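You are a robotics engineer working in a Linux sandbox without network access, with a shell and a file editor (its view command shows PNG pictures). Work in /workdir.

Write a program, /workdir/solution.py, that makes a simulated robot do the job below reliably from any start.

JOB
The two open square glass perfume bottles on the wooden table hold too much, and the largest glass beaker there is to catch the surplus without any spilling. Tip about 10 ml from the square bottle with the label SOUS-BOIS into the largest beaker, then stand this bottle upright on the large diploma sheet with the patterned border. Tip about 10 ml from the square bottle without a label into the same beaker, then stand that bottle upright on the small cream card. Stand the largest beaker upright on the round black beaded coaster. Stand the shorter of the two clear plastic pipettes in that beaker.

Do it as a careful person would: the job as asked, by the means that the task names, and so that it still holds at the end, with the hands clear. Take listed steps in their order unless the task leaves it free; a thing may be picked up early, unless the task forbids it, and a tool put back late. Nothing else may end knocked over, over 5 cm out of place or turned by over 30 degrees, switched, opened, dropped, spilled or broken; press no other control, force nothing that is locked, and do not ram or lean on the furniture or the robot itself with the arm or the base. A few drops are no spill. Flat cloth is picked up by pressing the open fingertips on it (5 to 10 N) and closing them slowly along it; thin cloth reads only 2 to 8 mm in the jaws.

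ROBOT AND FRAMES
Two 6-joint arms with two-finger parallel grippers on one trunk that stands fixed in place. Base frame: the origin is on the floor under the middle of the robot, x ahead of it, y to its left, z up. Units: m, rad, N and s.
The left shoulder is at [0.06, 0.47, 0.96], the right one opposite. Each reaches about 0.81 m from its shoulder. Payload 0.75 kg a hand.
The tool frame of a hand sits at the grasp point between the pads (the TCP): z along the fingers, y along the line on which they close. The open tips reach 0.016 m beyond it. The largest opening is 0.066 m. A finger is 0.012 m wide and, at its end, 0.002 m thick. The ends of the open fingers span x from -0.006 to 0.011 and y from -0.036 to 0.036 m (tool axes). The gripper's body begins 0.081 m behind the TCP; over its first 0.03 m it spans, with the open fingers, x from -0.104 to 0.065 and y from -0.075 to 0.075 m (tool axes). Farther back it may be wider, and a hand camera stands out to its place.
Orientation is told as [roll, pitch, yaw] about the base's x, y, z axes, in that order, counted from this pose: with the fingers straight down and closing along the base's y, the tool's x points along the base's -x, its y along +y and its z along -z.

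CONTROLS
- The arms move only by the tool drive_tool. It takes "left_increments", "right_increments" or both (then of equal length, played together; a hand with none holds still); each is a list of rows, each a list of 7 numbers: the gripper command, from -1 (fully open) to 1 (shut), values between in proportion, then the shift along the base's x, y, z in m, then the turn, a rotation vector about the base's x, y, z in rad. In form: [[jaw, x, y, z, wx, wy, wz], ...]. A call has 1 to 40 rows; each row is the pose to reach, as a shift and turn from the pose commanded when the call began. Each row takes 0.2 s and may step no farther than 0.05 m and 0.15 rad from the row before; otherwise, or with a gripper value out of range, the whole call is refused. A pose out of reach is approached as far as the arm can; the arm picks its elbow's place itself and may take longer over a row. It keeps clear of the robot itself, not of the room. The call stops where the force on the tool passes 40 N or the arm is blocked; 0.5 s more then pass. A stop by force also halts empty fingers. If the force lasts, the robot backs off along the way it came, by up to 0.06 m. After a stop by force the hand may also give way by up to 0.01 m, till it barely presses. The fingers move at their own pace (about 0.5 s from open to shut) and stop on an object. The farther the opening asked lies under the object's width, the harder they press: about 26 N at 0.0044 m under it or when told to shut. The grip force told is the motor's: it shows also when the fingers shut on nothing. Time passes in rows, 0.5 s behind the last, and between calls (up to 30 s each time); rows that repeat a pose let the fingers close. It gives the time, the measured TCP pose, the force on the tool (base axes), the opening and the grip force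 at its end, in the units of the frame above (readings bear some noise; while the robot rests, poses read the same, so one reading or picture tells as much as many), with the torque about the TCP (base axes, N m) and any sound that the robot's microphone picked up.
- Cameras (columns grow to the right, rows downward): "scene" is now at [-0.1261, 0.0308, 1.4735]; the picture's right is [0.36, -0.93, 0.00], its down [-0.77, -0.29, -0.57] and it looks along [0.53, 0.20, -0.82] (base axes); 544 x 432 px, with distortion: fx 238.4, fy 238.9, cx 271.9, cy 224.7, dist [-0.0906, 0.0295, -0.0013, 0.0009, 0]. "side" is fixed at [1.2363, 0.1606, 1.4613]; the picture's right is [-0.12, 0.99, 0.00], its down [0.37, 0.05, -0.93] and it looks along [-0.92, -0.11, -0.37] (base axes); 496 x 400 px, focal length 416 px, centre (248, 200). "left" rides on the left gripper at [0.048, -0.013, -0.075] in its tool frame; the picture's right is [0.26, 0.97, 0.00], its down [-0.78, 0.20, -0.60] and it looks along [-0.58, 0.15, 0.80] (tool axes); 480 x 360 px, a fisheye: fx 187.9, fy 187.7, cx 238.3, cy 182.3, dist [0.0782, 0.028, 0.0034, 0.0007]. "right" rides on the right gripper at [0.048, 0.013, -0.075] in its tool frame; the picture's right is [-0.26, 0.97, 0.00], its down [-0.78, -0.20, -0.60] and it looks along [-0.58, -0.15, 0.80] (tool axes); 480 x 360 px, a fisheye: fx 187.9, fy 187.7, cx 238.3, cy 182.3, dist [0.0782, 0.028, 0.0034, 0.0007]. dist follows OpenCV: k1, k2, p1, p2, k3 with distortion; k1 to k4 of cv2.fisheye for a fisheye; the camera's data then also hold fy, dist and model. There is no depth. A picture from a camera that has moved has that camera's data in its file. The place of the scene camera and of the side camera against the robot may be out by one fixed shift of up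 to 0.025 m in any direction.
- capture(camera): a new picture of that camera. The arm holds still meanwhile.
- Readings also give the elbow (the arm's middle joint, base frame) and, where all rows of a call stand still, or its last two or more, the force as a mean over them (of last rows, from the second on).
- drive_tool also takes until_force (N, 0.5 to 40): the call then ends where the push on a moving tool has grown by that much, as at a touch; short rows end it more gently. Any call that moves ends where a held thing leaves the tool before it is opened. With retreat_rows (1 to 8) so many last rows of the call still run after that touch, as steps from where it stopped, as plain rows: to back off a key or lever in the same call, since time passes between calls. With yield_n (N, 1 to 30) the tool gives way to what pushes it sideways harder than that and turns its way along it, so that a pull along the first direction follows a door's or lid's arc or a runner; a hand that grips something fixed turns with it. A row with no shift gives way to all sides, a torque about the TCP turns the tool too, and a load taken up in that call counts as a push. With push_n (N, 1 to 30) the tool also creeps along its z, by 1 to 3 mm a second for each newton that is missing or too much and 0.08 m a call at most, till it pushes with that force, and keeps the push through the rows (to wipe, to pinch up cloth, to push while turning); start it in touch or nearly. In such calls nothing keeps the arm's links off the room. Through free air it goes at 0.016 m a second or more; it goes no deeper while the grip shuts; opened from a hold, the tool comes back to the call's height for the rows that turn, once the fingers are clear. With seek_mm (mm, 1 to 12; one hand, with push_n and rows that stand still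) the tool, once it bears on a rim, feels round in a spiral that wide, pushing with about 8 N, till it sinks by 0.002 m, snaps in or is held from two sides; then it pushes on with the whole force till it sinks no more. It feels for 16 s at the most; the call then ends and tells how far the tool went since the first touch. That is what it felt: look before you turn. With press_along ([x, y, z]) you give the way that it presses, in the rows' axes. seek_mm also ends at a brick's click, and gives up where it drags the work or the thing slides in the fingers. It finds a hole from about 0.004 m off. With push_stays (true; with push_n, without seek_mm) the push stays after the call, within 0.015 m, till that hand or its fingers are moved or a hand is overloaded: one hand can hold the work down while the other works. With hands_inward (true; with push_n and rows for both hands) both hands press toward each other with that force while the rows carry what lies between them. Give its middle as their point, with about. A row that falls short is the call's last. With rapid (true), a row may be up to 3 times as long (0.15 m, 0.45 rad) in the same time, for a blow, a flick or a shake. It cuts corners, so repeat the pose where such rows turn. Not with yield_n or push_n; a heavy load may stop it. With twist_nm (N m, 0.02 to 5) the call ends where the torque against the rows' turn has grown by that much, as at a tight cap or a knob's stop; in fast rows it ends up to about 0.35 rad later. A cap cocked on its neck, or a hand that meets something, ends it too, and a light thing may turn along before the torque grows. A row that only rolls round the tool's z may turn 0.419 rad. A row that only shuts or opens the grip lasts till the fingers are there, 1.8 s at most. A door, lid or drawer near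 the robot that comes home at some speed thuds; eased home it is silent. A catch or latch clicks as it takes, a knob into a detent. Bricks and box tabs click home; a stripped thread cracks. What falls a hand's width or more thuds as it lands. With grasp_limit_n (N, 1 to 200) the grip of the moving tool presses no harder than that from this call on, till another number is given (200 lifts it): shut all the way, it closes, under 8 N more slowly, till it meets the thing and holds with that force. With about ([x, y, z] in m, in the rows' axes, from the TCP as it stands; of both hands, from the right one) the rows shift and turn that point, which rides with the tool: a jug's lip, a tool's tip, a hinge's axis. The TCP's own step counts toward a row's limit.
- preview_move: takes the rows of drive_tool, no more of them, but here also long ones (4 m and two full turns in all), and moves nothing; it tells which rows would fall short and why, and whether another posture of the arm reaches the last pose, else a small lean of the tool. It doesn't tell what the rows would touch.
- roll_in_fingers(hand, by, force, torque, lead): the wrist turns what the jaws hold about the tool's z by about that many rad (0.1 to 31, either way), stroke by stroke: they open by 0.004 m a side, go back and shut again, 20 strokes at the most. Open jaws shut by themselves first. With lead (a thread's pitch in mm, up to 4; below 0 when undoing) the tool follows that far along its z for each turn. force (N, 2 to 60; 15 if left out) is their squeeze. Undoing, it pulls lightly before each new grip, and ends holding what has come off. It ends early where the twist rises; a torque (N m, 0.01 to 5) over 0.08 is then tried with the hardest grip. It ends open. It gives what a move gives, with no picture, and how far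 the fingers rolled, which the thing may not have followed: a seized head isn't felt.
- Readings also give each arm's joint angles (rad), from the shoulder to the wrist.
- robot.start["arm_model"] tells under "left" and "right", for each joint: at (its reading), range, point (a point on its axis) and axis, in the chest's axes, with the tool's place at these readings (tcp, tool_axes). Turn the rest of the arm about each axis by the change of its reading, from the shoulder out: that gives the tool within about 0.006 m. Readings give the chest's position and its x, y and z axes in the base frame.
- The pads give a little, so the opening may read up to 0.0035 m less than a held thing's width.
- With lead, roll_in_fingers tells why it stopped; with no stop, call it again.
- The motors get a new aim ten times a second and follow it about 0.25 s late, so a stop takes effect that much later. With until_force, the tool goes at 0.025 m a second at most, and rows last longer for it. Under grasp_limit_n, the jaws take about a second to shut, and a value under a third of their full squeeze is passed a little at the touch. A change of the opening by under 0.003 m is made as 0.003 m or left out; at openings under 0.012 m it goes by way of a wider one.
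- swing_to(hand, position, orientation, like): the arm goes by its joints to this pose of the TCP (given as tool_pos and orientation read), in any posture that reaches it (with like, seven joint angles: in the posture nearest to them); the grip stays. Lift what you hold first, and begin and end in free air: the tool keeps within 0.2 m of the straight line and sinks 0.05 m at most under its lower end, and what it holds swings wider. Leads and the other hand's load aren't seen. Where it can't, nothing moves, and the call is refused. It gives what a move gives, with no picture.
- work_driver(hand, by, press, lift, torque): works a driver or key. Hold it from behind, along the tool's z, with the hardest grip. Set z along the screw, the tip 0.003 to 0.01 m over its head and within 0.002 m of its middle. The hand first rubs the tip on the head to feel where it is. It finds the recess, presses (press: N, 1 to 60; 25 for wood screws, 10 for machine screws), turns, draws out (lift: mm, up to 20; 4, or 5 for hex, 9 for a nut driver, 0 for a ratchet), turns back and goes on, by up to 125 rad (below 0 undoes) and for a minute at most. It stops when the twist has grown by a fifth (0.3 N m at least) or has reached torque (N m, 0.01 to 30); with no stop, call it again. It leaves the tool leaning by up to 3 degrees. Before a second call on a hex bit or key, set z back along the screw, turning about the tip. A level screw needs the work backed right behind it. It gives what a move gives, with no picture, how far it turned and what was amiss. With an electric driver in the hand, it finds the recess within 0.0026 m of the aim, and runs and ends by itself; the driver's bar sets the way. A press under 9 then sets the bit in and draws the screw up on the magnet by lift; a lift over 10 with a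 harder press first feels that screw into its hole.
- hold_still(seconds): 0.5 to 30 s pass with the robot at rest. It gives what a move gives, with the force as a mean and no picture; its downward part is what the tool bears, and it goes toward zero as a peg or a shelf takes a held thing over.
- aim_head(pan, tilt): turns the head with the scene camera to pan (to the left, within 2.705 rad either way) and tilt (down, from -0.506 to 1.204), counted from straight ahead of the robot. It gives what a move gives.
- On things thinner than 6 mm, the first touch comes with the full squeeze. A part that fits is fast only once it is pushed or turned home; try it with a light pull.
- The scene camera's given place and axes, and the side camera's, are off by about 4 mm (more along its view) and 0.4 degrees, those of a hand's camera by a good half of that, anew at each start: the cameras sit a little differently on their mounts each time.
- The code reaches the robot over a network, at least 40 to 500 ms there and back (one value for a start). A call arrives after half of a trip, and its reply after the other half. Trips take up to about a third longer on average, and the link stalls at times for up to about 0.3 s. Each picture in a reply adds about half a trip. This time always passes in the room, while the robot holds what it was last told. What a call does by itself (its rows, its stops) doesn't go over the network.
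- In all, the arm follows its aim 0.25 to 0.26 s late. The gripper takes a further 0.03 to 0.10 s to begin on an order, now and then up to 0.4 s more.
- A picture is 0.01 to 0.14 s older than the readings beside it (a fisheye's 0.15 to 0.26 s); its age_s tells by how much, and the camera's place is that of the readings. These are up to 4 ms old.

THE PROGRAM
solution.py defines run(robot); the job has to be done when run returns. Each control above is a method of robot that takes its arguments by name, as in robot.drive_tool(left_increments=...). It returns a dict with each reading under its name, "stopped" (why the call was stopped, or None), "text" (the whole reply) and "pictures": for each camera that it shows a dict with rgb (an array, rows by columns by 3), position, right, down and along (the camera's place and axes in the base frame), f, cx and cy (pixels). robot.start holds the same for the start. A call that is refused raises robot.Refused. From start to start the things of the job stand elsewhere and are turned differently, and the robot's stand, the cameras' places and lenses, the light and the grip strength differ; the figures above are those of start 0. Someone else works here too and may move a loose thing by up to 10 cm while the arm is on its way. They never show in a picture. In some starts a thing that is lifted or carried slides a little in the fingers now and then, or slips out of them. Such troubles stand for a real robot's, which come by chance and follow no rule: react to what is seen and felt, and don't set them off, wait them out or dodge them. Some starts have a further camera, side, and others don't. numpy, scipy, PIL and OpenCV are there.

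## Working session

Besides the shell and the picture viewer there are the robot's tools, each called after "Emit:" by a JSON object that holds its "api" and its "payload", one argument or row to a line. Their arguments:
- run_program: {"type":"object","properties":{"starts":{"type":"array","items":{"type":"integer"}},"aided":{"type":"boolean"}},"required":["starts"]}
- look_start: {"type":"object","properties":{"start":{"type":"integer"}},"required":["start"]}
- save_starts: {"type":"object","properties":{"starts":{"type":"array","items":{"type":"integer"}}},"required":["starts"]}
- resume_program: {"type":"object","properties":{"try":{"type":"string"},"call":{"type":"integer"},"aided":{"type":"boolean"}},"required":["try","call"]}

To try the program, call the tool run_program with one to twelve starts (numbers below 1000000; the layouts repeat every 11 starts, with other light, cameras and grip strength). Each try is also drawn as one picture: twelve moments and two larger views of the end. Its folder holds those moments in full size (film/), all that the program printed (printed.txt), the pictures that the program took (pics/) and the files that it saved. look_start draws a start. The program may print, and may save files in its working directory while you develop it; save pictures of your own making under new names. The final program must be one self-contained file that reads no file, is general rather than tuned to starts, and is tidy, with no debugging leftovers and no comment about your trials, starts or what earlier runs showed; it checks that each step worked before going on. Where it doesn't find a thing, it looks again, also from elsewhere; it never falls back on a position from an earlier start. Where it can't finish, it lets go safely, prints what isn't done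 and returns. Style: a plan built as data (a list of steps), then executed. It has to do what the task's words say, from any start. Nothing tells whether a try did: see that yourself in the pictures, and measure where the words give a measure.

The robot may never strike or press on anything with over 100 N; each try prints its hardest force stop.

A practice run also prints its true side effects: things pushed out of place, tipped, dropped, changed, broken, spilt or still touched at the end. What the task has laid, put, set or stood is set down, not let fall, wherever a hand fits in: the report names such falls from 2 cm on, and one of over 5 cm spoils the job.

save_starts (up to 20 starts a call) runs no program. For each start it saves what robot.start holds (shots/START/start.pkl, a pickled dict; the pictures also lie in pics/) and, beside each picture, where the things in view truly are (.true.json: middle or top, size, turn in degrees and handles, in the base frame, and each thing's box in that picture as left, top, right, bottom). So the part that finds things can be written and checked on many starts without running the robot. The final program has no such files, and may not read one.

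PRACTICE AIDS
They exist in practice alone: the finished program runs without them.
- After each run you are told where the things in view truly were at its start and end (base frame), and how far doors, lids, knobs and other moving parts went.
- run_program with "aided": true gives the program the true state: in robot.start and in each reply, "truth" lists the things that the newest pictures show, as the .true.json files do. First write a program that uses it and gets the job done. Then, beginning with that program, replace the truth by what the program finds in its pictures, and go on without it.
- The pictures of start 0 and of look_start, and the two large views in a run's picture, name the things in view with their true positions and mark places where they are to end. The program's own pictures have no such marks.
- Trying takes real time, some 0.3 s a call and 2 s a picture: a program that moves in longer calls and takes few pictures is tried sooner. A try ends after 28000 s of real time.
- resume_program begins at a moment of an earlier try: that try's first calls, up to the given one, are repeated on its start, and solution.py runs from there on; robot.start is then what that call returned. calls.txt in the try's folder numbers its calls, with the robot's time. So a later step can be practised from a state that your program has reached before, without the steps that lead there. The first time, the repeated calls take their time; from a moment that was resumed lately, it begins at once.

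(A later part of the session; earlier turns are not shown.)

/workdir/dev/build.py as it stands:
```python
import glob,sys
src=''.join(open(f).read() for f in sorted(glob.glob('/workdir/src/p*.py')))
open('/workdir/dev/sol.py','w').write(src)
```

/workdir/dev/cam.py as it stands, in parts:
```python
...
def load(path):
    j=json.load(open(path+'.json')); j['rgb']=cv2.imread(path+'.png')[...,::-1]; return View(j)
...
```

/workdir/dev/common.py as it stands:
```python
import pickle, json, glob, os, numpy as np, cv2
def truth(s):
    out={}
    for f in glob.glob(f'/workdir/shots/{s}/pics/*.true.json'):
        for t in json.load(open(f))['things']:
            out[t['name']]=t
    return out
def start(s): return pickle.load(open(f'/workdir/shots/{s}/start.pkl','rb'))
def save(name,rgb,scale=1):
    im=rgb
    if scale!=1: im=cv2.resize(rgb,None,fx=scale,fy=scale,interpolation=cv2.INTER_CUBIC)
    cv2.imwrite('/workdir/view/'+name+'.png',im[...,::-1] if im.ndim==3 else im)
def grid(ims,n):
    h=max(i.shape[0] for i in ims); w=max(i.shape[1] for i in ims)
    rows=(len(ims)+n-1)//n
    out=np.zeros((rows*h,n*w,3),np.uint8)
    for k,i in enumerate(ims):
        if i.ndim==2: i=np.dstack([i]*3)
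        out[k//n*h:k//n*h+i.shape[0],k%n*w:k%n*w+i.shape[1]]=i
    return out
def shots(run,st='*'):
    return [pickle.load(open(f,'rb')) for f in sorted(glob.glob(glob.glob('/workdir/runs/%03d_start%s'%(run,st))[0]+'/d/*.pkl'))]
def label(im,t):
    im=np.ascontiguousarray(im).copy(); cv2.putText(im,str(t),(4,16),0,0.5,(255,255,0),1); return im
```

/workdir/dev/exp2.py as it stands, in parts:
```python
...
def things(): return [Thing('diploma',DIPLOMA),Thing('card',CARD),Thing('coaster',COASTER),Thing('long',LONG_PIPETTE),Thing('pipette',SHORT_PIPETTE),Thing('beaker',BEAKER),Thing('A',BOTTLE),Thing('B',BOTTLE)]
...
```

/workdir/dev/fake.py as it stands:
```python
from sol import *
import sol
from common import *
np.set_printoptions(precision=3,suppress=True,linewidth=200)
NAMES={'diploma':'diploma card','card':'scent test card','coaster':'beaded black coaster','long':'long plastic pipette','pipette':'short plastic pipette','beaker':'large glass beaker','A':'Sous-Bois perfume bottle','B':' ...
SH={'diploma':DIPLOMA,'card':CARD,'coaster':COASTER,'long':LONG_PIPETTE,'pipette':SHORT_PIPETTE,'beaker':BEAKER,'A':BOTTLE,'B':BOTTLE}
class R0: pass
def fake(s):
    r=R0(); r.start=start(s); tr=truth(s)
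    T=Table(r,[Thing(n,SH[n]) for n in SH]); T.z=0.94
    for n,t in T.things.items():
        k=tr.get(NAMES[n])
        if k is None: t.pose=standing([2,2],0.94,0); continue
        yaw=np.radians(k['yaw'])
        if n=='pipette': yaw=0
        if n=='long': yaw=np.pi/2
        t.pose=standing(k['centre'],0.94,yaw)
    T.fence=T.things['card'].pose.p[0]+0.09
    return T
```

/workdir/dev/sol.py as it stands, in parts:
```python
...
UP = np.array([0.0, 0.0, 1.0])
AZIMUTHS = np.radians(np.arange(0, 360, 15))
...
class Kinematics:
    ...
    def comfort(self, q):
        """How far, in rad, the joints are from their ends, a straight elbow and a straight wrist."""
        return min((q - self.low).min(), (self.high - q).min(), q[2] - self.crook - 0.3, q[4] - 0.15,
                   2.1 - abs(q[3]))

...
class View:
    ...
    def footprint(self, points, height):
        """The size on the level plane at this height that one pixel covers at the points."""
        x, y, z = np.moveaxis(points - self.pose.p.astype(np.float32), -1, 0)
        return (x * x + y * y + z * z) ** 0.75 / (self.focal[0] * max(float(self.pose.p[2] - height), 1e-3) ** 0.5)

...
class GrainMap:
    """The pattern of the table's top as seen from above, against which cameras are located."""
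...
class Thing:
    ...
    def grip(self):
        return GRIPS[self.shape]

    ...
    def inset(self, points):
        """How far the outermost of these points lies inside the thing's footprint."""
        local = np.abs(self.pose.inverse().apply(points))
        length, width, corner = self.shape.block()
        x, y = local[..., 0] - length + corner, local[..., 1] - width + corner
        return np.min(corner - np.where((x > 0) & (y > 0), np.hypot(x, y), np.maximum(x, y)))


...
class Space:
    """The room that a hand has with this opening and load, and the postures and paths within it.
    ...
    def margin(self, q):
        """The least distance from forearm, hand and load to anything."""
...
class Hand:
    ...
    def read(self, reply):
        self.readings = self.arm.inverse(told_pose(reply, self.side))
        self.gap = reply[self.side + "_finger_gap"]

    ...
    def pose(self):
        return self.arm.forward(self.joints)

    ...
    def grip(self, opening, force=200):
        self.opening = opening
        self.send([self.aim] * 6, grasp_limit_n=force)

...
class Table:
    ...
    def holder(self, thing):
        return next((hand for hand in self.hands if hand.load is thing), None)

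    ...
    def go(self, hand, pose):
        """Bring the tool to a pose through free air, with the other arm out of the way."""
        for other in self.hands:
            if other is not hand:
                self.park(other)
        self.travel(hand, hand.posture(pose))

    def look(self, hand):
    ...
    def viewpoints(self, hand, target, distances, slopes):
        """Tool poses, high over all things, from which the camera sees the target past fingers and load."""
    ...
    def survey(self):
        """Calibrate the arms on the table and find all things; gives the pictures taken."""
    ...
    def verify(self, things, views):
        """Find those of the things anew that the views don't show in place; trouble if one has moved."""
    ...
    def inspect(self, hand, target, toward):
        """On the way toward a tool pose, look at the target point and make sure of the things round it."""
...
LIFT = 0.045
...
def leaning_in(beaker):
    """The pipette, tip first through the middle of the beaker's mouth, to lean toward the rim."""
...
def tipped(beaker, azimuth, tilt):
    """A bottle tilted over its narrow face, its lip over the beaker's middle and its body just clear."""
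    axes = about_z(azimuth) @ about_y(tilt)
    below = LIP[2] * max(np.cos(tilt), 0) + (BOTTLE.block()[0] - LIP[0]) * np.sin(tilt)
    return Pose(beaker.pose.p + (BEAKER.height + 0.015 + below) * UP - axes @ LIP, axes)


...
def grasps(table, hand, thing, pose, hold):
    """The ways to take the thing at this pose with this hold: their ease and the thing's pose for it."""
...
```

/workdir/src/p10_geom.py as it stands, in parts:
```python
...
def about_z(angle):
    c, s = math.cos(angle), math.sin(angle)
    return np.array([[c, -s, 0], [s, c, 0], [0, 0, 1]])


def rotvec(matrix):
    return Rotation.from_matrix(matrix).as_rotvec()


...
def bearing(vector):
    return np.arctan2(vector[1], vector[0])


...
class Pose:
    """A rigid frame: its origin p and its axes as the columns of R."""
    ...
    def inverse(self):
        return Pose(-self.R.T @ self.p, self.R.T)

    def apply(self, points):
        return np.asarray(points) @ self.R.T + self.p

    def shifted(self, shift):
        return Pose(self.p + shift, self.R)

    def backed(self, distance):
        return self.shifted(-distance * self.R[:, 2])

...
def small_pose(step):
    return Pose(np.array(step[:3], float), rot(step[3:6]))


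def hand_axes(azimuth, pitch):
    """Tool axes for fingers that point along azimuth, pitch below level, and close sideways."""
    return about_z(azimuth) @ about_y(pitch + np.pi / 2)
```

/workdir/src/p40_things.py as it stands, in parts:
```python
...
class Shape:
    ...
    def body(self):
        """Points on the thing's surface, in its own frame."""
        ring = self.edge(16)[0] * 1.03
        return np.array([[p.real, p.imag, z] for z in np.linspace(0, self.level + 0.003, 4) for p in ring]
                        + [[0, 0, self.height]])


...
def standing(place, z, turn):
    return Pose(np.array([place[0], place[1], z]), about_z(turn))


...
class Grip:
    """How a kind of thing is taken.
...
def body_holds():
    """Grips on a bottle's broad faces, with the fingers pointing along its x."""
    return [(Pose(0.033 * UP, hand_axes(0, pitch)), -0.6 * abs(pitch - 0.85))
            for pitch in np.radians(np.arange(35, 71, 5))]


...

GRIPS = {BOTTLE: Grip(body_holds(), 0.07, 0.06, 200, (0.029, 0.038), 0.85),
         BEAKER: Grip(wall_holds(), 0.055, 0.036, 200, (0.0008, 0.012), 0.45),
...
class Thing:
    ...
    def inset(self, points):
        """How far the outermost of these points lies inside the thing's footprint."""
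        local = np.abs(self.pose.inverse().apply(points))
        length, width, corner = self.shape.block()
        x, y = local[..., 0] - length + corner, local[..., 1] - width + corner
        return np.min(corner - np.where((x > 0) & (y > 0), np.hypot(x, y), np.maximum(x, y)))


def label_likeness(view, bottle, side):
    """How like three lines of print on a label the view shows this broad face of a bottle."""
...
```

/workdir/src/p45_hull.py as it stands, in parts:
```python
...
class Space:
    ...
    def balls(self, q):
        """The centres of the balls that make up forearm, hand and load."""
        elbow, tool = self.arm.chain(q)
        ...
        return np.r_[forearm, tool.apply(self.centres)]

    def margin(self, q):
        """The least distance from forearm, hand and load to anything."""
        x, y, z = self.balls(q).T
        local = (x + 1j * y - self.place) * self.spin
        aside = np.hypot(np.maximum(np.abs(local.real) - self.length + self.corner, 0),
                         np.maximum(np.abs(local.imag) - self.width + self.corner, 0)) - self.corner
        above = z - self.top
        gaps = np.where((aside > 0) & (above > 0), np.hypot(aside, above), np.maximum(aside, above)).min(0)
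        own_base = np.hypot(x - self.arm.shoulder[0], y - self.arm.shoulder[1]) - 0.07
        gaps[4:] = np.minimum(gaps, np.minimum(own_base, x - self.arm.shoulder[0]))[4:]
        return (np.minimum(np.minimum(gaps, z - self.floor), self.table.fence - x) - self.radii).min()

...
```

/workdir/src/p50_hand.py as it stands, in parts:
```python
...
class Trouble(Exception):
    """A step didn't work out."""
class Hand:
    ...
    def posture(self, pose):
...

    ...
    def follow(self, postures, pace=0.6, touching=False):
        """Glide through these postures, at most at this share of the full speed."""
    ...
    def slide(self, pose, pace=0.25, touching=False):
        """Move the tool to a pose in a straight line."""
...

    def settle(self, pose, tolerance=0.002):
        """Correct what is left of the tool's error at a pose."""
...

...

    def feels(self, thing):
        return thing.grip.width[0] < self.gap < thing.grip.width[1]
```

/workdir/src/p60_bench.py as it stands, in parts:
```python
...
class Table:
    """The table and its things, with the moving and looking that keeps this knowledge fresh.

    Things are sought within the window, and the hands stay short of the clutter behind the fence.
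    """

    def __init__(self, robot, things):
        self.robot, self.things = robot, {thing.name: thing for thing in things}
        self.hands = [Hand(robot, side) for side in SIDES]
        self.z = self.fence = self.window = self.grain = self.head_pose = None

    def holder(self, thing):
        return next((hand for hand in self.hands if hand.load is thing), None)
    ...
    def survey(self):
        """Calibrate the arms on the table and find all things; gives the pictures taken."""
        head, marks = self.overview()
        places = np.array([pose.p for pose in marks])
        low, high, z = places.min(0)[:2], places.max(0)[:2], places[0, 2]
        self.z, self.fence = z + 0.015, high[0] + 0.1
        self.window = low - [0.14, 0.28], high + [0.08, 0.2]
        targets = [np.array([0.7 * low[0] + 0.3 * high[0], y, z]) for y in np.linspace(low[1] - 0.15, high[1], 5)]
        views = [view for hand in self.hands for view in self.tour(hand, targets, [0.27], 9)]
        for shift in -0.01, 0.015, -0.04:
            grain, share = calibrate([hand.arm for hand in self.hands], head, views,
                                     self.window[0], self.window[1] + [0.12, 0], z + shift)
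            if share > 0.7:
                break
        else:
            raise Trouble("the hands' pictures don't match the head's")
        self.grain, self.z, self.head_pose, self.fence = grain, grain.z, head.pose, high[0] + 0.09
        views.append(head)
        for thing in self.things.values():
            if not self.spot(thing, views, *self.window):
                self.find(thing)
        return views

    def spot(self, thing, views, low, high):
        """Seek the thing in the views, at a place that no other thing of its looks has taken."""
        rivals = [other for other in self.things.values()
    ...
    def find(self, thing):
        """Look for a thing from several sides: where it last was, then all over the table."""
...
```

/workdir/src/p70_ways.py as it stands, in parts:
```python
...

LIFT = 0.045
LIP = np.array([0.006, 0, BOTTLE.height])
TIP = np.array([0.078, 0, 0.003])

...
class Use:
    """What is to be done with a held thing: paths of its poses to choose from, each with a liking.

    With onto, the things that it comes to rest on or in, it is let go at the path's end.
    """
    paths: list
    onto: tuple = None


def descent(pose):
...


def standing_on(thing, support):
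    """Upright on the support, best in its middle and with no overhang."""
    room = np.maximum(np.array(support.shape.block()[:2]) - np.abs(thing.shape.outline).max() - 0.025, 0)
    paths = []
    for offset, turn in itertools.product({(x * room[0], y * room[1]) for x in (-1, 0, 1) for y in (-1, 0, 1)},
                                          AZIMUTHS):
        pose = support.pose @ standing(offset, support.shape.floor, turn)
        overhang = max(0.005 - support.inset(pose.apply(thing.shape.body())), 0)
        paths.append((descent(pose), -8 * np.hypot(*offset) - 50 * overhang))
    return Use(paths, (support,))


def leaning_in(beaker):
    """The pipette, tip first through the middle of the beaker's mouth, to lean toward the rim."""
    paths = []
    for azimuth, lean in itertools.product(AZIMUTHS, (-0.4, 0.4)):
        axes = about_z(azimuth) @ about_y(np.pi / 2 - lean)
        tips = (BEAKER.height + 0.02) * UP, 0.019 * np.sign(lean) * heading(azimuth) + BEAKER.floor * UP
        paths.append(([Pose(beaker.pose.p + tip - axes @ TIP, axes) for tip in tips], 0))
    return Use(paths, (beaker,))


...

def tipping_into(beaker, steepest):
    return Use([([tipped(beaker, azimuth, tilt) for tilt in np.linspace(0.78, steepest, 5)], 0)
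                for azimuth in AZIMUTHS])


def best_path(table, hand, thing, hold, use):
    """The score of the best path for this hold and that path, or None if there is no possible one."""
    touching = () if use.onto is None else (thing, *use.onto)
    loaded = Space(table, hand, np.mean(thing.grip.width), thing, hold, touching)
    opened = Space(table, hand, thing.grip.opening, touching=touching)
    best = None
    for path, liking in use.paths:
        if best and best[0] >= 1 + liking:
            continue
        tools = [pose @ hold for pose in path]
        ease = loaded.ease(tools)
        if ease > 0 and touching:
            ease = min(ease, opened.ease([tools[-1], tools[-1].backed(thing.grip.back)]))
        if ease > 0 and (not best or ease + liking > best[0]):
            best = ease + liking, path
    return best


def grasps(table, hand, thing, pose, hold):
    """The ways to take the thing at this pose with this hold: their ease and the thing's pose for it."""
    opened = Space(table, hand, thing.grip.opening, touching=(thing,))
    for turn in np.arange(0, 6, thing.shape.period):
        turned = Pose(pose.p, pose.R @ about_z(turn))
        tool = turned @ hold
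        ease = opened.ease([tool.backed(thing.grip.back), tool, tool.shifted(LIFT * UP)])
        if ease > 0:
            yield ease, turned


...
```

```bash
cd /workdir/dev && cat > t_plan2.py <<'EOF'
from fake import *
T=fake(0); th=T.things; h=T.hands[0]; a=h.arm
print(a.upper,a.fore,a.tool,a.crook,a.low,a.high,a.shoulder)
print('bearing',np.degrees(bearing(th['beaker'].pose.p-a.shoulder)))
def code(S,P):
    q=a.inverse(P)
    if q is None or q[2]-a.crook<0.34: return 'r'
    if a.comfort(q)<0.04: return str(np.argmin(np.minimum(q-a.low,a.high-q))) if np.minimum(q-a.low,a.high-q).min()<0.04 else ('w' if q[4]<0.2 else 'f')
    return '#' if S.margin(q)>0.003 else 'm'
for az in AZIMUTHS:
    row=[]
    for hold,_ in th['A'].grip.holds:
        S=Space(T,h,0.034,th['A'],hold)
        row.append(''.join(code(S,tipped(th['beaker'],az,np.radians(t))@hold) for t in range(40,116,5)))
    print('%4d'%np.degrees(az),' '.join(row))
th['beaker'].pose=th['coaster'].pose
U=leaning_in(th['beaker']); t=th['pipette']
for hold,_ in t.grip.holds:
    S=Space(T,h,0.01,t,hold,(t,th['beaker']))
    print(hold.R[:,2],hold.R[1,1].round(),max([e for e,_ in grasps(T,h,t,t.pose,hold)],default=0).__round__(1),' '.join(''.join(code(S,p@hold) for p in path) for path,_ in U.paths))
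EOF
python t_plan2.py
```

```text
0.3058809899290899 0.3000375309857085 0.19980530523487106 0.19590558305933067 [-3.054 -1.815  0.035 -3.054 -1.833 -3.054] [3.054 1.222 3.107 3.054 2.199 3.054] [0.06 0.47 0.96]
bearing -48.844994860032514
   0 rrrrrrrrrrrrrrrr rrrrrrrrrrrrrrrr rrrrrrrrrrrrrrrr rrrrrrrrrrrrrrrr rrrrrrrrrrrrrrrr rrrrrrrrrrrrrrrr rrrrrrrrrrrrrrrr rrrrrrrrrrrrrrrr
  14 rrrrrrrrrrrrrrrr rrrrrrrrrrrrrrrr rrrrrrrrrrrrrrrr rrrrrrrrrrrrrrrr rrrrrrrrrrrrrrrr rrrrrrrrrrrrrrrr rrrrrrrrrrrrrrrr rrrrrrrrrrrrrrrr
  29 rrrrrrrrrrrrrrrr rrrrrrrrrrrrrrrr rrrrrrrrrrrrrrrr rrrrrrrrrrrrrrrr rrrrrrrrrrrrrrrr rrrrrrrrrrrrrrrr rrrrrrrrrrrrrrrr rrrrrrrrrrrrrrrr
  45 rrrrrrrrrrrrrrrr rrrrrrrrrrrrrrrr rrrrrrrrrrrrrrrr rrrrrrrrrrrrrrrr rrrrrrrrrrrrrrr# rrrrrrrrrrrrr### rrrrrrrrrrrr#### rrrrrrrrrrr####m
  59 rrrrrrrrrrrr#### rrrrrrrrrrr##### rrrrrrrrrr###### rrrrrrrrr####### rrrrrrrr######## rrrrrrr######### rrrrrrr######### rrrrrr#########m
  75 rrrrrrrrrr###### rrrrrrrrr####### rrrrrrrr######## rrrrrrr######### rrrrrr########## rrrrr########### rrrr###########m rrr###########mm
  90 rrrrrrrrr####### rrrrrrrr######## rrrrrrr######### rrrrrr########## rrrrr########### rrrr############ rrr############m rr############mm
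 105 rrrrrrrrr####### rrrrrrrr######## rrrrrrr######### rrrrrr########## rrrrr########### rrrr############ rrr############f rr############ff
 119 rrrrrrrr######## rrrrrrrr######## rrrrrrr######### rrrrrr########## rrrrr##########f rrrr##########ff rr###########fff r###########ffff
 135 rrrrrrrr55555### rrrrrrr55555#### rrrrrrr5555####w rrrrrr5555####ww rrrrr5555####wwf rrr55555####wwff rr55555####wwfff r55555####wwffff
 150 rrrrrrrrr####### rrrrrrrr######## rrrrrrr######### rrrrrr########## rrrrr########### rrrr###########f rrr###########ff rr###########fff
 165 rrrrrrrrr####### rrrrrrrr######## rrrrrrr######### rrrrrr########## rrrrr########### rrrr############ rrr############# rr#############f
 180 rrrrrrrrrr###### rrrrrrrrr####### rrrrrrrr######## rrrrrrr######### rrrrrr########## rrrrr########### rrrr############ rrr############m
 195 rrrrrrrrrrr##### rrrrrrrrrr###### rrrrrrrrr####### rrrrrrrr######## rrrrrrr######### rrrrrr########## rrrrr########### rrrr###########m
 210 rrrrrrrrrrrrrrr# rrrrrrrrrrrrrr## rrrrrrrrrrrrr### rrrrrrrrrrr##### rrrrrrrrrr###### rrrrrrrrr####### rrrrrrrrr####### rrrrrrrr#######m
 225 rrrrrrrrrrrrrrrr rrrrrrrrrrrrrrrr rrrrrrrrrrrrrrrr rrrrrrrrrrrrrrrr rrrrrrrrrrrrrrrr rrrrrrrrrrrrrrrr rrrrrrrrrrrrrrrr rrrrrrrrrrrrrrrr
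 239 rrrrrrrrrrrrrrrr rrrrrrrrrrrrrrrr rrrrrrrrrrrrrrrr rrrrrrrrrrrrrrrr rrrrrrrrrrrrrrrr rrrrrrrrrrrrrrrr rrrrrrrrrrrrrrrr rrrrrrrrrrrrrrrr
 255 rrrrrrrrrrrrrrrr rrrrrrrrrrrrrrrr rrrrrrrrrrrrrrrr rrrrrrrrrrrrrrrr rrrrrrrrrrrrrrrr rrrrrrrrrrrrrrrr rrrrrrrrrrrrrrrr rrrrrrrrrrrrrrrr
 270 rrrrrrrrrrrrrrrr rrrrrrrrrrrrrrrr rrrrrrrrrrrrrrrr rrrrrrrrrrrrrrrr rrrrrrrrrrrrrrrr rrrrrrrrrrrrrrrr rrrrrrrrrrrrrrrr rrrrrrrrrrrrrrrr
 285 #rrrrrrrrrrrrrrr rrrrrrrrrrrrrrrr rrrrrrrrrrrrrrrr rrrrrrrrrrrrrrrr rrrrrrrrrrrrrrrr rrrrrrrrrrrrrrrr rrrrrrrrrrrrrrrr rrrrrrrrrrrrrrrr
 300 ##rrrrrrrrrrrrrr #rrrrrrrrrrrrrrr rrrrrrrrrrrrrrrr rrrrrrrrrrrrrrrr rrrrrrrrrrrrrrrr rrrrrrrrrrrrrrrr rrrrrrrrrrrrrrrr rrrrrrrrrrrrrrrr
 315 ##rrrrrrrrrrrrrr #rrrrrrrrrrrrrrr rrrrrrrrrrrrrrrr rrrrrrrrrrrrrrrr rrrrrrrrrrrrrrrr rrrrrrrrrrrrrrrr rrrrrrrrrrrrrrrr rrrrrrrrrrrrrrrr
 330 ##rrrrrrrrrrrrrr rrrrrrrrrrrrrrrr rrrrrrrrrrrrrrrr rrrrrrrrrrrrrrrr rrrrrrrrrrrrrrrr rrrrrrrrrrrrrrrr rrrrrrrrrrrrrrrr rrrrrrrrrrrrrrrr
 345 #rrrrrrrrrrrrrrr rrrrrrrrrrrrrrrr rrrrrrrrrrrrrrrr rrrrrrrrrrrrrrrr rrrrrrrrrrrrrrrr rrrrrrrrrrrrrrrr rrrrrrrrrrrrrrrr rrrrrrrrrrrrrrrr
[ 0.707  0.    -0.707] 1.0 0.6 rr rm rr rm r4 rm rm rm #m rm #m #m #m #m #m #m #m #m #w 55 #m #m #m #m #m #m #m #m #m rm #m rm rm rm rr rm rr rm rr rm rr r4 rr r4 rr r4 rr r4
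[ 0.574  0.    -0.819] 1.0 1 rr r4 rr rm r4 rm 4m rm #m #m #m #m #m #m #m #m #m #m wf 55 #f #m #m #m #m #m #m #m #m #m #m rm r4 rm rr rm rr r4 rr r4 rr rr rr rr rr rr rr rr
[ 0.423  0.    -0.906] 1.0 1 rr rr rr r4 r4 rm mm #m #m #m #m #m #m #m #m #m #f #m ff 55 #f #m #m #m #m #m #m #m #m #m #m #m r4 rm rr rm rr r4 rr rr rr rr rr rr rr rr rr rr
[ 0.259  0.    -0.966] 1.0 0.5 rr rr rr r4 r4 rm mm #m #m #m #m #m #m #m #m #m ff #m ff 5m ff #m #f #m #m #m #m #m #m #m #m #m 44 rm rr r4 rr rr rr rr rr rr rr rr rr rr rr rr
[ 0.087  0.    -0.996] 1.0 0 rr rr rr r4 r4 rm m4 #m #m #m mm #m mm #m ff #m ff #m f3 #w ff #m ff #m #m #m #m #m #m #m #m #m 44 #m r4 r4 rr rr rr rr rr rr rr rr rr rr rr rr
[-0.087  0.    -0.996] 1.0 0 rr rr rr r4 44 4m 44 #m #m #m mm #m fm #m ff #m ff #m 33 #w ff #m ff #m ff #m #m #m #m #m #4 #m 44 #m r4 r4 rr rr rr rr rr rr rr rr rr rr rr rr
[-0.259  0.    -0.966] 1.0 0 rr rr r4 r4 44 44 44 #m f4 #m fm #m ff #m ff #m ff #f 33 wf ff #f ff #m ff #m ff #m fm #m f4 #m 44 #m 44 44 rr rr rr rr rr rr rr rr rr rr rr rr
[-0.423  0.    -0.906] 1.0 0 rr rr 44 44 44 44 44 #m f4 #m f4 #m ff #m ff #f ff ff 33 ff ff ff ff #f ff #m f4 #m f4 #m 44 #m 44 #m 44 44 r4 r4 rr rr rr rr rr rr rr rr rr rr
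[-0.574  0.    -0.819] 1.0 0 44 r4 44 44 44 44 44 #m 44 #m f4 #m f4 #m f4 ff f4 ff 34 f3 f4 ff f4 ff f4 #f f4 #m 44 #m 44 #m 44 #m 44 44 44 44 r4 rr rr rr rr rr rr rr r4 rr
[-0.707  0.    -0.707] 1.0 0 44 44 44 44 44 44 44 #m 44 #m 44 #m 44 ff 44 ff f4 ff 34 33 f4 ff 44 ff 44 ff 44 #m 44 #m 44 #m 44 #4 44 44 44 44 44 44 34 rr 34 rr 34 rr 44 rr
[-0.707  0.    -0.707] -1.0 0 44 44 44 44 44 44 44 #m 44 #m 44 #m 44 ff 44 ff f4 ff 34 55 f4 ff 44 ff 44 ff 44 #m 44 #m 44 #m 44 #4 44 44 44 44 44 44 34 rr 34 rr 34 rr 44 rr
[-0.574  0.    -0.819] -1.0 0 44 r4 44 44 44 44 44 #m 44 #m f4 #m f4 #m f4 ff f4 ff 34 55 f4 ff f4 ff f4 #f f4 #m 44 #m 44 #m 44 #m 44 44 44 44 r4 rr rr rr rr rr rr rr r4 rr
[-0.423  0.    -0.906] -1.0 0 rr rr 44 44 44 44 44 #m f4 #m f4 #m ff #m ff #f ff ff 55 f5 f5 ff ff #f ff #m f4 #m f4 #m 44 #m 44 #m 44 44 r4 r4 rr rr rr rr rr rr rr rr rr rr
[-0.259  0.    -0.966] -1.0 0 rr rr r4 r4 44 44 44 #m f4 #m fm #m ff #m ff #m ff #f 55 wf f5 #f ff #m ff #m ff #m fm #m f4 #m 44 #m 44 44 rr rr rr rr rr rr rr rr rr rr rr rr
[-0.087  0.    -0.996] -1.0 0 rr rr rr r4 44 4m 44 #m #m #m #m #m fm #m ff #m ff #m 55 #w ff #m ff #m ff #m #m #m #m #m #4 #m 44 #m r4 r4 rr rr rr rr rr rr rr rr rr rr rr rr
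[ 0.087 -0.    -0.996] -1.0 0 rr rr rr r4 r4 rm m4 #m #m #m #m #m #m #m ff #m ff #m f5 #w ff #m ff #m #m #m #m #m #m #m #m #m 44 #m r4 r4 rr rr rr rr rr rr rr rr rr rr rr rr
[ 0.259 -0.    -0.966] -1.0 0.5 rr rr rr r4 r4 rm mm #m #m #m #m #m #m #m #m #m ff #m f5 #m ff #m #f #m #m #m #m #m #m #m #m #m 44 rm rr r4 rr rr rr rr rr rr rr rr rr rr rr rr
[ 0.423 -0.    -0.906] -1.0 1 rr rr rr r4 r4 rm mm #m #m #m #m #m #m #m #m #m #f #m ff #m #f #m #m #m #m #m #m #m #m #m #m #m r4 rm rr rm rr r4 rr rr rr rr rr rr rr rr rr rr
[ 0.574 -0.    -0.819] -1.0 0.7 rr r4 rr rm r4 rm 4m rm #m #m #m #m #m #m #m #m #m #m wf #m #f #m #m #m #m #m #m #m #m #m #m rm r4 rm rr rm rr r4 rr r4 rr rr rr rr rr rr rr rr
[ 0.707 -0.    -0.707] -1.0 0 rr rm rr rm r4 rm rm rm #m rm #m #m #m #m #m #m #m #m #w #m #m #m #m #m #m #m #m #m #m rm #m rm rm rm rr rm rr rm rr rm rr r4 rr r5 rr r4 rr r4
```

```bash
cd /workdir && cat > dev/edit.py <<'EOF'
def sub(path, old, new, count=1):
    path='/workdir/src/'+path if not path.startswith('/') else path
    s=open(path).read()
    assert s.count(old)>=1, (path, old)
    open(path,'w').write(s.replace(old,new,count))
def cut(path, a, b, new):
    path='/workdir/src/'+path
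    s=open(path).read(); i=s.index(a); j=s.index(b,i) if b else len(s)
    open(path,'w').write(s[:i]+new+s[j:])
EOF
cd dev && python - <<'EOF'
from edit import *
p='p70_ways.py'
sub(p,'''    """What is to be done with a held thing: paths of its poses to choose from, each with a liking.

    With onto, the things that it comes to rest on or in, it is let go at the path's end.
    """
    paths: list
    onto: tuple = None
''','''    """What is to be done with a held thing: paths of its poses to choose from, each with a liking."""
    paths: list
    lets_go: bool = True
''')
sub(p,'Use(paths, (support,))','Use(paths)')
sub(p,'Use(paths, (beaker,))','Use(paths)')
cut(p,'def tipping_into','def grasps','''def tipping_into(beaker, steepest):
    """From a safe tilt, over the beaker or beside it on the robot's side, up to the steepest."""
    paths = []
    for azimuth in AZIMUTHS:
        ready, *rest = (tipped(beaker, azimuth, tilt) for tilt in (0.75, *np.linspace(ARRIVAL, steepest, 4)))
        paths += [([ready.shifted(aside), *rest], -np.linalg.norm(aside))
                  for aside in ([0, 0, 0], [-0.05, 0.05, 0], [-0.05, -0.05, 0])]
    return Use(paths, lets_go=False)


def best_path(table, hand, thing, hold, use):
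    """The score of the best path for this hold and that path, or None if there is no possible one."""
    end = use.paths[0][0][-1].p
    under = [other for other in table.things.values() if other is thing or other.inset(end) > 0]
    loaded = Space(table, hand, np.mean(thing.grip.width), thing, hold, under if use.lets_go else ())
    opened = Space(table, hand, thing.grip.opening, touching=[thing])
    best = None
    for path, liking in use.paths:
        if best and best[0] >= 1 + liking:
            continue
        tools = [pose @ hold for pose in path]
        ease = loaded.ease(tools)
        if ease > 0 and use.lets_go:
            ease = min(ease, opened.ease([tools[-1], tools[-1].backed(thing.grip.back)]))
        if ease > 0 and (not best or ease + liking > best[0]):
            best = ease + liking, path
    return best


''')
sub(p,'LIFT = 0.045\n','LIFT = 0.045\nARRIVAL = 1.05\n')
sub('p45_hull.py','''        x, y, z = self.balls(q).T''','''        x, y, z = self.balls(q).T''')
EOF
python build.py; python t_plan.py
```

```text
start 0
   A        [0.328 0.284] ['l 39999999 .....555 68887776', 'r ........ ........ ........']
   B        [0.416 0.338] ['l 59999999 .....555 68887777', 'r ........ ........ ........']
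   beaker   [0.427 0.05 ] ['l 23/23 best 1.00', 'r 0/0 best 0.00']
   pipette  [0.442 0.001] ['l 7/7 best 1.00', 'r 5/7 best 0.88']
   t 1.7117176055908203
start 1
   A        [0.289 0.018] ['l 59999999 ........ 68887776', 'r .3999998 66666666 ........']
   B        [0.354 0.098] ['l 01358998 ........ 684.....', 'r ........ 66666666 .1444357']
   beaker   [ 0.377 -0.2  ] ['l 0/0 best 0.00', 'r 92/92 best 1.00']
   pipette  [ 0.392 -0.249] ['l 0/0 best 0.00', 'r 13/17 best 1.00']
   t 2.7977943420410156
start 2
   A        [ 0.365 -0.097] ['l 59999... ........ 68887776', 'r ...15789 66666664 6888633.']
   B        [ 0.465 -0.135] ['l ........ ........ ........', 'r .3999999 66666664 03544457']
   beaker   [ 0.477 -0.35 ] ['l 0/0 best 0.00', 'r 89/89 best 1.00']
   pipette  [2. 2.] ['l 0/0 best 0.00', 'r 0/0 best 0.00']
   t 2.285339117050171
start 3
   A        [0.339 0.031] ['l ........ ........ 68887776', 'r ........ 66666666 44......']
   B        [0.45  0.062] ['l 59999998 ........ 684.....', 'r 590..... 66666666 .1444357']
   beaker   [ 0.377 -0.2  ] ['l 0/0 best 0.00', 'r 92/92 best 1.00']
   pipette  [ 0.392 -0.249] ['l 0/0 best 0.00', 'r 13/17 best 1.00']
   t 2.8113200664520264
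start 4
   A        [0.343 0.347] ['l 59999999 .....555 68887776', 'r ........ ........ ........']
   B        [0.433 0.291] ['l 49999999 .....555 68887777', 'r ........ ........ ........']
   beaker   [0.427 0.05 ] ['l 23/23 best 1.00', 'r 0/0 best 0.00']
   pipette  [0.442 0.001] ['l 7/7 best 1.00', 'r 5/7 best 0.88']
   t 1.864104986190796
start 5
   A        [0.375 0.266] ['l .3899999 ........ 68887776', 'r ........ 11555666 ........']
   B        [0.421 0.344] ['l ..037999 ........ 68887777', 'r ........ 11555666 ........']
   beaker   [ 0.358 -0.072] ['l 4/4 best 0.94', 'r 0/62 best 0.00']
   pipette  [0.442 0.001] ['l 7/7 best 1.00', 'r 5/7 best 0.88']
   t 1.993171215057373
start 6
   A        [ 0.388 -0.036] ['l ........ ........ 68887776', 'r .3999999 66666666 00......']
   B        [0.383 0.047] ['l 59988877 ........ ........', 'r 550..... 66666666 .1444357']
   beaker   [ 0.427 -0.25 ] ['l 0/0 best 0.00', 'r 90/90 best 1.00']
   pipette  [ 0.442 -0.299] ['l 0/0 best 0.00', 'r 13/17 best 1.00']
   t 2.796360731124878
start 7
   A        [0.274 0.01 ] ['l .5999999 ........ 68887776', 'r ........ 66666666 44......']
   B        [0.366 0.03 ] ['l 59999999 ........ 684.....', 'r 3....... 66666666 .1444357']
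   beaker   [ 0.377 -0.2  ] ['l 0/0 best 0.00', 'r 92/92 best 1.00']
   pipette  [ 0.392 -0.249] ['l 0/0 best 0.00', 'r 13/17 best 1.00']
   t 2.904296875
start 8
   A        [0.283 0.249] ['l ..799999 .....455 68887776', 'r ........ .....455 ........']
   B        [0.364 0.257] ['l .0999999 .....455 68887777', 'r ........ .....455 ........']
   beaker   [0.377 0.   ] ['l 19/19 best 1.00', 'r 0/15 best 0.00']
   pipette  [ 0.392 -0.049] ['l 5/5 best 1.00', 'r 9/13 best 1.00']
   t 1.7710881233215332
start 9
   A        [0.302 0.212] ['l ..999999 .....455 68887776', 'r ........ .....455 ........']
   B        [0.389 0.248] ['l .0999999 .....455 68887777', 'r ........ .....455 ........']
   beaker   [0.377 0.   ] ['l 19/19 best 1.00', 'r 0/15 best 0.00']
   pipette  [ 0.392 -0.049] ['l 5/5 best 1.00', 'r 9/13 best 1.00']
   t 3.3365745544433594
start 10
   A        [0.284 0.259] ['l 59999999 .....455 68887776', 'r ........ .....455 ........']
   B        [0.366 0.218] ['l 59999999 .....455 68887777', 'r ........ .....455 ........']
   beaker   [0.377 0.   ] ['l 19/19 best 1.00', 'r 0/15 best 0.00']
   pipette  [ 0.392 -0.049] ['l 5/5 best 1.00', 'r 9/13 best 1.00']
   t 3.3417012691497803
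```

```bash
cd /workdir/dev && cat > t_plan3.py <<'EOF'
from fake import *
def code(a,S,P):
    q=a.inverse(P)
    if q is None or q[2]-a.crook<0.34: return 'r'
    if a.comfort(q)<0.04: return str(np.argmin(np.minimum(q-a.low,a.high-q))) if np.minimum(q-a.low,a.high-q).min()<0.04 else ('w' if q[4]<0.2 else 'f')
    return '#' if S.margin(q)>0.003 else 'm'
for s,n in ((3,'A'),(6,'A'),(2,'B'),(1,'B')):
  T=fake(s); th=T.things; t=th[n]
  print(s,n,[(k,v.pose.p[:2],round(np.degrees(bearing(v.pose.R[:,0])))) for k,v in th.items() if k in 'AB coaster'])
  for h in T.hands:
    for turn in (0,np.pi):
        row=[]
        for hold,_ in t.grip.holds:
            S=Space(T,h,0.06,touching=[t]); tool=Pose(t.pose.p,t.pose.R@about_z(turn))@hold
            row.append(''.join(code(h.arm,S,P) for P in [tool.backed(0.07), tool, tool.shifted(LIFT * UP)]))
        print(h.side,round(turn),' '.join(row))
EOF
python t_plan3.py
```

```text
3 A [('coaster', array([ 0.341, -0.069]), -85), ('A', array([0.339, 0.031]), -178), ('B', array([0.45 , 0.062]), 12)]
left 0 rrr rrr rrr rrr rrr rrr rrr rmr
left 3 #m# #m# #m# #m# #m# #m# #m# #m#
right 0 rrr rrr rrr rrr rrr rrr rrr rrr
right 3 #m# #m# #m# #m# #m# #m# #m# #m#
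6 A [('coaster', array([ 0.4 , -0.15]), -90), ('A', array([ 0.388, -0.036]), -103), ('B', array([0.383, 0.047]), -6)]
left 0 mmm mm# #m# #m# #m# #m# #mr r#r
left 3 rrr rrr rrr rrr rrr rrr rrr rrr
right 0 rrr rrr rrr rrr rrr rrr rrr rrr
right 3 #m# ### ### ### ### ### ### ###
2 B [('coaster', array([ 0.45, -0.25]), -90), ('A', array([ 0.365, -0.097]), 96), ('B', array([ 0.465, -0.135]), -114)]
left 0 rrr rrr rrr rrr rrr rrr rrr rrr
left 3 rrr rrr rrr rrr rrr rrr rrr rrr
right 0 rrr rrr rrr rrr rrr rrr rrr rrr
right 3 #m# ### ### ### ### ### ### ###
1 B [('coaster', array([ 0.35, -0.1 ]), -90), ('A', array([0.289, 0.018]), -41), ('B', array([0.354, 0.098]), 157)]
left 0 rrr rrr rrr rrr rrr r#r r#r r##
left 3 ### ### ### ### ### ### ### ###
right 0 rrr rrr rrr rrr rrr rrr rrr rrr
right 3 rrr rrr rrr rrr rrr rrr rrr rrr
```

```bash
cd /workdir/dev && python - <<'EOF'
from edit import *
sub('p40_things.py','Pose(0.033 * UP, hand_axes(0, pitch))','Pose(0.038 * UP, hand_axes(0, pitch))')
sub('p40_things.py','Grip(body_holds(), 0.07, 0.06, 200','Grip(body_holds(), 0.065, 0.052, 200')
p='p70_ways.py'
cut(p,'def grasps',None,'''def grasps(space, thing, pose, hold):
    """The ways to take the thing at this pose with this hold: their ease, and its pose turned to suit."""
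    for turn in np.arange(0, 6, thing.shape.period):
        turned = Pose(pose.p, pose.R @ about_z(turn))
        tool = turned @ hold
        ease = space.ease([tool.backed(thing.grip.back), tool, tool.shifted(LIFT * UP)])
        if ease > 0:
            yield ease, turned


def worth(table, hand, thing, hold, uses):
    """How well a hold serves these uses in their order, up to the first that it can't."""
    total = 0
    for use in uses:
        found = best_path(table, hand, thing, hold, use)
        if not found:
            break
        total += 2 + found[0]
    return total


def bare_places(table, thing):
    """Places with the bare table under and round the thing, and no other thing close by."""
    radius = np.abs(thing.shape.outline).max()
    size = 2 * int(radius / GrainMap.STEP) + 9
    bare = cv2.erode(np.uint8(table.grain.agreement > 2), np.ones((size, size), np.uint8), borderValue=0)
    places = table.grain.grid[::2, ::2][::12, ::12][bare[::12, ::12] > 0].astype(float)
    return [place for place in places if place[0] + radius < table.fence - 0.05
            and all(other.inset(place) < -radius - 0.015 for other in table.things.values() if other is not thing)]


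def relaying(table, thing, uses):
    """Down on the bare table, where a hand can take the thing anew with a hold that serves the uses."""
    spaces = {hand: Space(table, hand, thing.grip.opening, touching=[thing]) for hand in table.hands}
    wanted = [(worth(table, hand, thing, hold, uses), liking, spaces[hand], hold)
              for hand in table.hands for hold, liking in thing.grip.holds]
    wanted = sorted((entry for entry in wanted if entry[0] > 0 or not uses), key=lambda entry: -sum(entry[:2]))[:12]
    paths = []
    for place, turn in itertools.product(bare_places(table, thing), AZIMUTHS[::2]):
        pose = standing(place, table.z, turn)
        score = next((value + liking + ease for value, liking, space, hold in wanted
                      for ease, _ in grasps(space, thing, pose, hold)), None)
        if score:
            paths.append((descent(pose), score))
    return Use(sorted(paths, key=lambda path: -path[1]))


def pouring_ease(table, bottle, beaker):
    use = tipping_into(beaker, STEEPEST)
    return max(worth(table, hand, bottle, hold, [use]) for hand in table.hands for hold, _ in bottle.grip.holds[1::2])


def within_reach(table, beaker, bottle):
    """The beaker down on the bare table, where the bottle can be tipped into it."""
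    paths = []
    for place in bare_places(table, beaker):
        ease = pouring_ease(table, bottle, replace(beaker, pose=standing(place, table.z, 0)))
        paths += [(descent(standing(place, table.z, turn)), 3 * ease) for turn in AZIMUTHS[::2] if ease > 0]
    return Use(paths)
''')
sub(p,'ARRIVAL = 1.05\n','ARRIVAL, STEEPEST = 1.05, 1.85\n')
sub(p,'''    end = use.paths[0][0][-1].p
    under = [other for other in table.things.values() if other is thing or other.inset(end) > 0]
''','''    under = [other for other in table.things.values()
             if other is thing or any(other.inset(path[-1].p) > 0 for path, _ in use.paths[:1])]
''')
EOF
cat > ../src/p80_skills.py <<'EOF'


# ---------------------------------------------------------------- skills

def read_labels(table, views, labelled, plain):
    """Give each of the two bottles the right one of their places, by the label that one of them bears."""
    faces = [(bottle, side) for bottle in (labelled, plain) for side in (1, -1)]

    def middle(bottle, side):
        return bottle.pose.apply([0, side * 0.017, 0.029])

    def clarity(eye, bottle, side):
        sight = eye - middle(bottle, side)
        return side * bottle.pose.R[:, 1] @ sight / (sight @ sight)

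    def likeness(face):
        return max([label_likeness(view, face[0].pose, face[1]) for view in views
                    if clarity(view.pose.p, *face) > 1.3], default=0)

    for slopes in (0.7, 0.9, 1.1, 2.15, 2.45), (1.0, 1.2, 2.0, 2.2):
        for face in sorted(faces, key=likeness, reverse=True):
            if likeness(max(faces, key=likeness)) > 0.65:
                break
            options = [(hand, pose) for hand in table.hands
                       for pose in table.viewpoints(hand, middle(*face), (0.18, 0.22, 0.26), slopes)]
            if options:
                hand, pose = max(options, key=lambda option: clarity((option[1] @ option[0].arm.mount).p, *face))
                table.go(hand, pose)
                views = views + [table.look(hand)]
    best = max(faces, key=likeness)
    if likeness(best) < 0.5:
        raise Trouble("neither bottle shows a label")
    if best[0] is plain:
        labelled.pose, plain.pose = plain.pose, labelled.pose


def take(table, thing, uses):
    """Pick the thing up with the hand and the hold that serve the uses best."""
    options = []
    for hand in table.hands:
        space = Space(table, hand, thing.grip.opening, touching=[thing])
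        for hold, liking in thing.grip.holds:
            for ease, pose in grasps(space, thing, thing.pose, hold):
                options.append((ease + liking + worth(table, hand, thing, hold, uses), hand, hold, pose))
    if not options:
        raise Trouble(f"no hand can take the {thing.name}")
    _, hand, hold, pose = max(options, key=lambda option: option[0])
    tool = pose @ hold
    before = tool.backed(thing.grip.back)
    table.inspect(hand, thing.pose.p + thing.shape.level * UP, before)
    hand.grip(thing.grip.opening)
    table.go(hand, before)
    hand.settle(before)
    hand.slide(tool)
    hand.settle(tool)
    error = tool.inverse() @ hand.pose
    hand.grip(0, thing.grip.force)
    if not hand.feels(thing):
        raise Trouble(f"the fingers have missed the {thing.name}")
    hand.load, hand.hold = thing, hold @ small_pose(np.r_[error.p, rotvec(error.R)] * [1, 0, 1, 0, 1, 0])
    hand.slide(tool.shifted(LIFT * UP))
    return hand


def set_down(table, hand, use):
    """Lower the held thing till it is borne, let it go and draw back."""
    thing = hand.load
    found = best_path(table, hand, thing, hand.hold, use)
    if not found:
        raise Trouble(f"there is no place for the {thing.name}")
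    above, rest = found[1]
    table.inspect(hand, np.r_[rest.p[:2], table.z + 0.02], above @ hand.hold)
    table.go(hand, above @ hand.hold)
    hand.settle(above @ hand.hold)
    goal = rest @ hand.hold
    hand.slide(goal.shifted(0.014 * UP))
    hand.settle(goal.shifted(0.014 * UP))
    for depth in 0.004, 0.008, 0.013:
        hand.slide(goal.shifted(-depth * UP), pace=0.08, touching=True)
        if hand.pose.p[2] - goal.p[2] + depth > 0.003:
            break
    thing.pose = rest.shifted((hand.pose.p - goal.p) * [1, 1, 0])
    hand.load = None
    hand.grip(thing.grip.opening)
    hand.slide(goal.backed(thing.grip.back))


def hold_for(table, thing, uses):
    """The hand that holds the thing fit for the first use, after setting it down and taking it anew if need be."""
    for _ in range(3):
        hand = table.holder(thing) or take(table, thing, uses)
        if best_path(table, hand, thing, hand.hold, uses[0]):
            return hand
        set_down(table, hand, relaying(table, thing, uses))
    raise Trouble(f"the {thing.name} can't be held as the step needs")


def tip(table, hand, beaker, tilt):
    """Tilt the held bottle over the beaker, let it run dry at that tilt and right it; gives the tilt reached."""
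    found = best_path(table, hand, hand.load, hand.hold, tipping_into(beaker, tilt + 0.03))
    if not found:
        raise Trouble(f"the {hand.load.name} can't be tipped that far")
    ready = found[1][0] @ hand.hold
    azimuth = bearing(found[1][0].R[:, 1]) - np.pi / 2

    def tool(angle):
        return tipped(beaker, azimuth, angle) @ hand.hold

    def sweep(first, last, pace):
        hand.follow([hand.posture(tool(angle)) for angle in np.linspace(first, last, 12)], pace)

    table.go(hand, ready)
    hand.slide(tool(ARRIVAL))
    hand.settle(tool(ARRIVAL))
    table.verify([beaker], [table.look(hand)])
    sweep(ARRIVAL, tilt - 0.08, 0.15)
    sweep(tilt - 0.08, tilt, 0.06)
    hand.wait(6)
    reached = np.arccos((hand.pose @ hand.hold.inverse()).R[2, 2])
    sweep(tilt, ARRIVAL, 0.4)
    hand.slide(ready)
    return reached
EOF
python - <<'EOF'
from edit import *
sub('p50_hand.py','''    def feels(self''','''    def wait(self, seconds):
        self.read(self.robot.hold_still(seconds=seconds))

    def feels(self''')
EOF
python build.py
cat > t_plan4.py <<'EOF'
from fake import *
import time
T0,z,arms,V,L,grain=pickle.load(open('/workdir/runs/007_start3/survey.pkl','rb'))
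T=fake(3); T.grain=grain; th=T.things
t0=time.time(); P=bare_places(T,th['A']); print(len(P),time.time()-t0)
im=cv2.applyColorMap(np.uint8(np.clip(grain.agreement*40,0,255)),cv2.COLORMAP_VIRIDIS)[...,::-1].copy()
for p in P: cv2.circle(im,(int((p[1]-grain.low[1])/0.002),int((p[0]-grain.low[0])/0.002)),2,(255,0,0),-1)
save('a',im,2.5)
t0=time.time(); U=relaying(T,th['A'],[standing_on(th['A'],th['diploma'])]); print(len(U.paths),time.time()-t0)
for hold,_ in th['A'].grip.holds:
    b=best_path(T,T.hands[1],th['A'],hold,U); print(b and (b[0],b[1][1].p),time.time()-t0)
t0=time.time(); U=within_reach(T,th['beaker'],th['A']); print(len(U.paths),time.time()-t0)
EOF
python t_plan4.py
```

```text
5 0.049349308013916016
58 0.5123791694641113
(np.float64(4.289632608757732), array([ 0.288, -0.181,  0.94 ])) 0.5229146480560303
(np.float64(4.514843043809478), array([ 0.288, -0.181,  0.94 ])) 0.5352940559387207
(np.float64(4.714060880338135), array([ 0.288, -0.181,  0.94 ])) 0.5476479530334473
(np.float64(4.714060880338135), array([ 0.288, -0.181,  0.94 ])) 0.5622532367706299
(np.float64(4.714060880338135), array([ 0.288, -0.181,  0.94 ])) 0.5747635364532471
(np.float64(4.714060880338135), array([ 0.288, -0.181,  0.94 ])) 0.5886015892028809
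(np.float64(4.676063304753553), array([ 0.288, -0.181,  0.94 ])) 0.6005299091339111
(np.float64(4.3739131024185784), array([ 0.288, -0.181,  0.94 ])) 0.6121814250946045
36 0.6039843559265137
```

View /workdir/view/a.png

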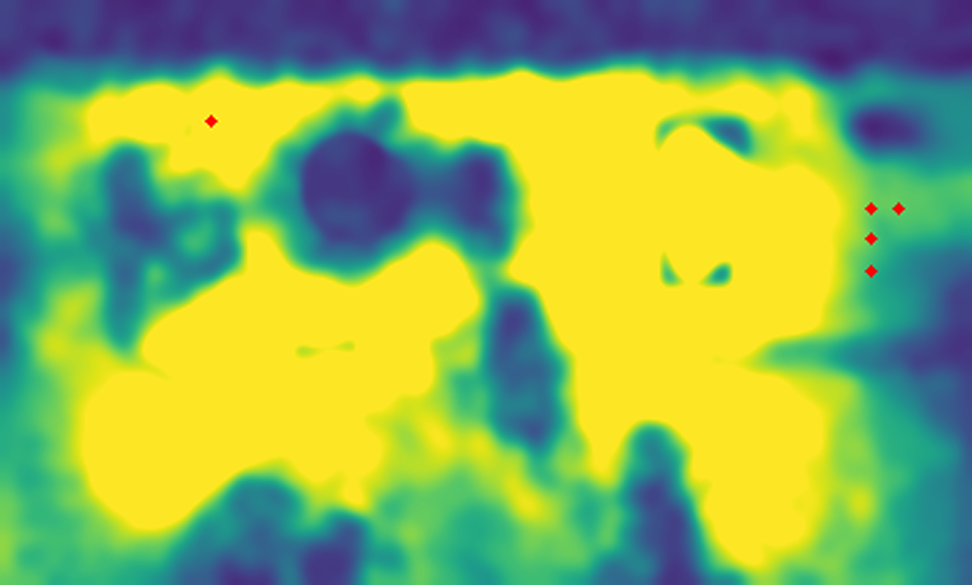

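```bash
cd /workdir/dev && python - <<'EOF'
from edit import *
sub('p40_things.py','"""How far the outermost of these points lies inside the thing\'s footprint."""','"""How far these points lie inside the thing\'s footprint."""')
sub('p40_things.py','return np.min(corner - np.where((x > 0) & (y > 0), np.hypot(x, y), np.maximum(x, y)))','return corner - np.where((x > 0) & (y > 0), np.hypot(x, y), np.maximum(x, y))')
p='p70_ways.py'
sub(p,'support.inset(pose.apply(thing.shape.body())), 0)','support.inset(pose.apply(thing.shape.body())).min(), 0)')
cut(p,'def bare_places','def relaying','''def bare_places(table, thing):
    """Places with the table under and round the thing, and no other thing close by."""
    radius, places = np.abs(thing.shape.outline).max(), table.grain.grid[::2, ::2].astype(float)
    disc = cv2.getStructuringElement(cv2.MORPH_ELLIPSE, (2 * int(radius / GrainMap.STEP) + 5,) * 2)
    free = (cv2.erode(np.uint8(table.top), disc, borderValue=0) > 0) & (places[..., 0] + radius < table.fence - 0.05)
    for other in set(table.things.values()) - {thing}:
        free &= other.inset(places) < -radius - min(other.shape.height, 0.01)
    return places[::8, ::8][free[::8, ::8]]


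''')
p='p60_bench.py'
sub(p,'self.z = self.fence = self.window = self.grain = self.head_pose = None','self.z = self.fence = self.window = self.top = self.grain = self.head_pose = None')
sub(p,'''                self.find(thing)
        return views
''','''                self.find(thing)
        covered = np.any([thing.inset(grain.grid[::2, ::2]) > -0.01 for thing in self.things.values()], 0)
        self.top = cv2.medianBlur(np.uint8(covered | (grain.agreement > 2)), 15)
        return views
''')
sub(p,'Things are sought within the window, and the hands stay short of the clutter behind the fence.','''Things are sought within the window, and the hands stay short of the clutter behind the fence.
    top maps where the table is known to be flat and clear of things that aren't the job's.''')
EOF
python build.py; sed -i 's/^t0=time.time(); P=/T.top=cv2.medianBlur(np.uint8(np.any([t.inset(grain.grid[::2,::2])>-0.01 for t in th.values()],0)|(grain.agreement>2)),15)\nt0=time.time(); P=/; s/grain.agreement\*40/grain.agreement*20+T.top*100/' t_plan4.py; python t_plan4.py
```

```text
76 0.13713860511779785
804 2.6126935482025146
(np.float64(4.896350691247526), array([0.32 , 0.051, 0.94 ])) 2.7965118885040283
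(np.float64(4.9864012244017015), array([0.304, 0.051, 0.94 ])) 2.8499927520751953
(np.float64(4.9864012244017015), array([0.272, 0.067, 0.94 ])) 2.8596200942993164
(np.float64(4.9864012244017015), array([0.272, 0.067, 0.94 ])) 2.8681929111480713
(np.float64(4.9864012244017015), array([0.272, 0.067, 0.94 ])) 2.877977132797241
(np.float64(4.9864012244017015), array([0.272, 0.067, 0.94 ])) 2.8856563568115234
(np.float64(4.9864012244017015), array([0.272, 0.067, 0.94 ])) 2.893033742904663
(np.float64(4.9864012244017015), array([0.272, 0.067, 0.94 ])) 2.9004430770874023
324 7.2457275390625
```

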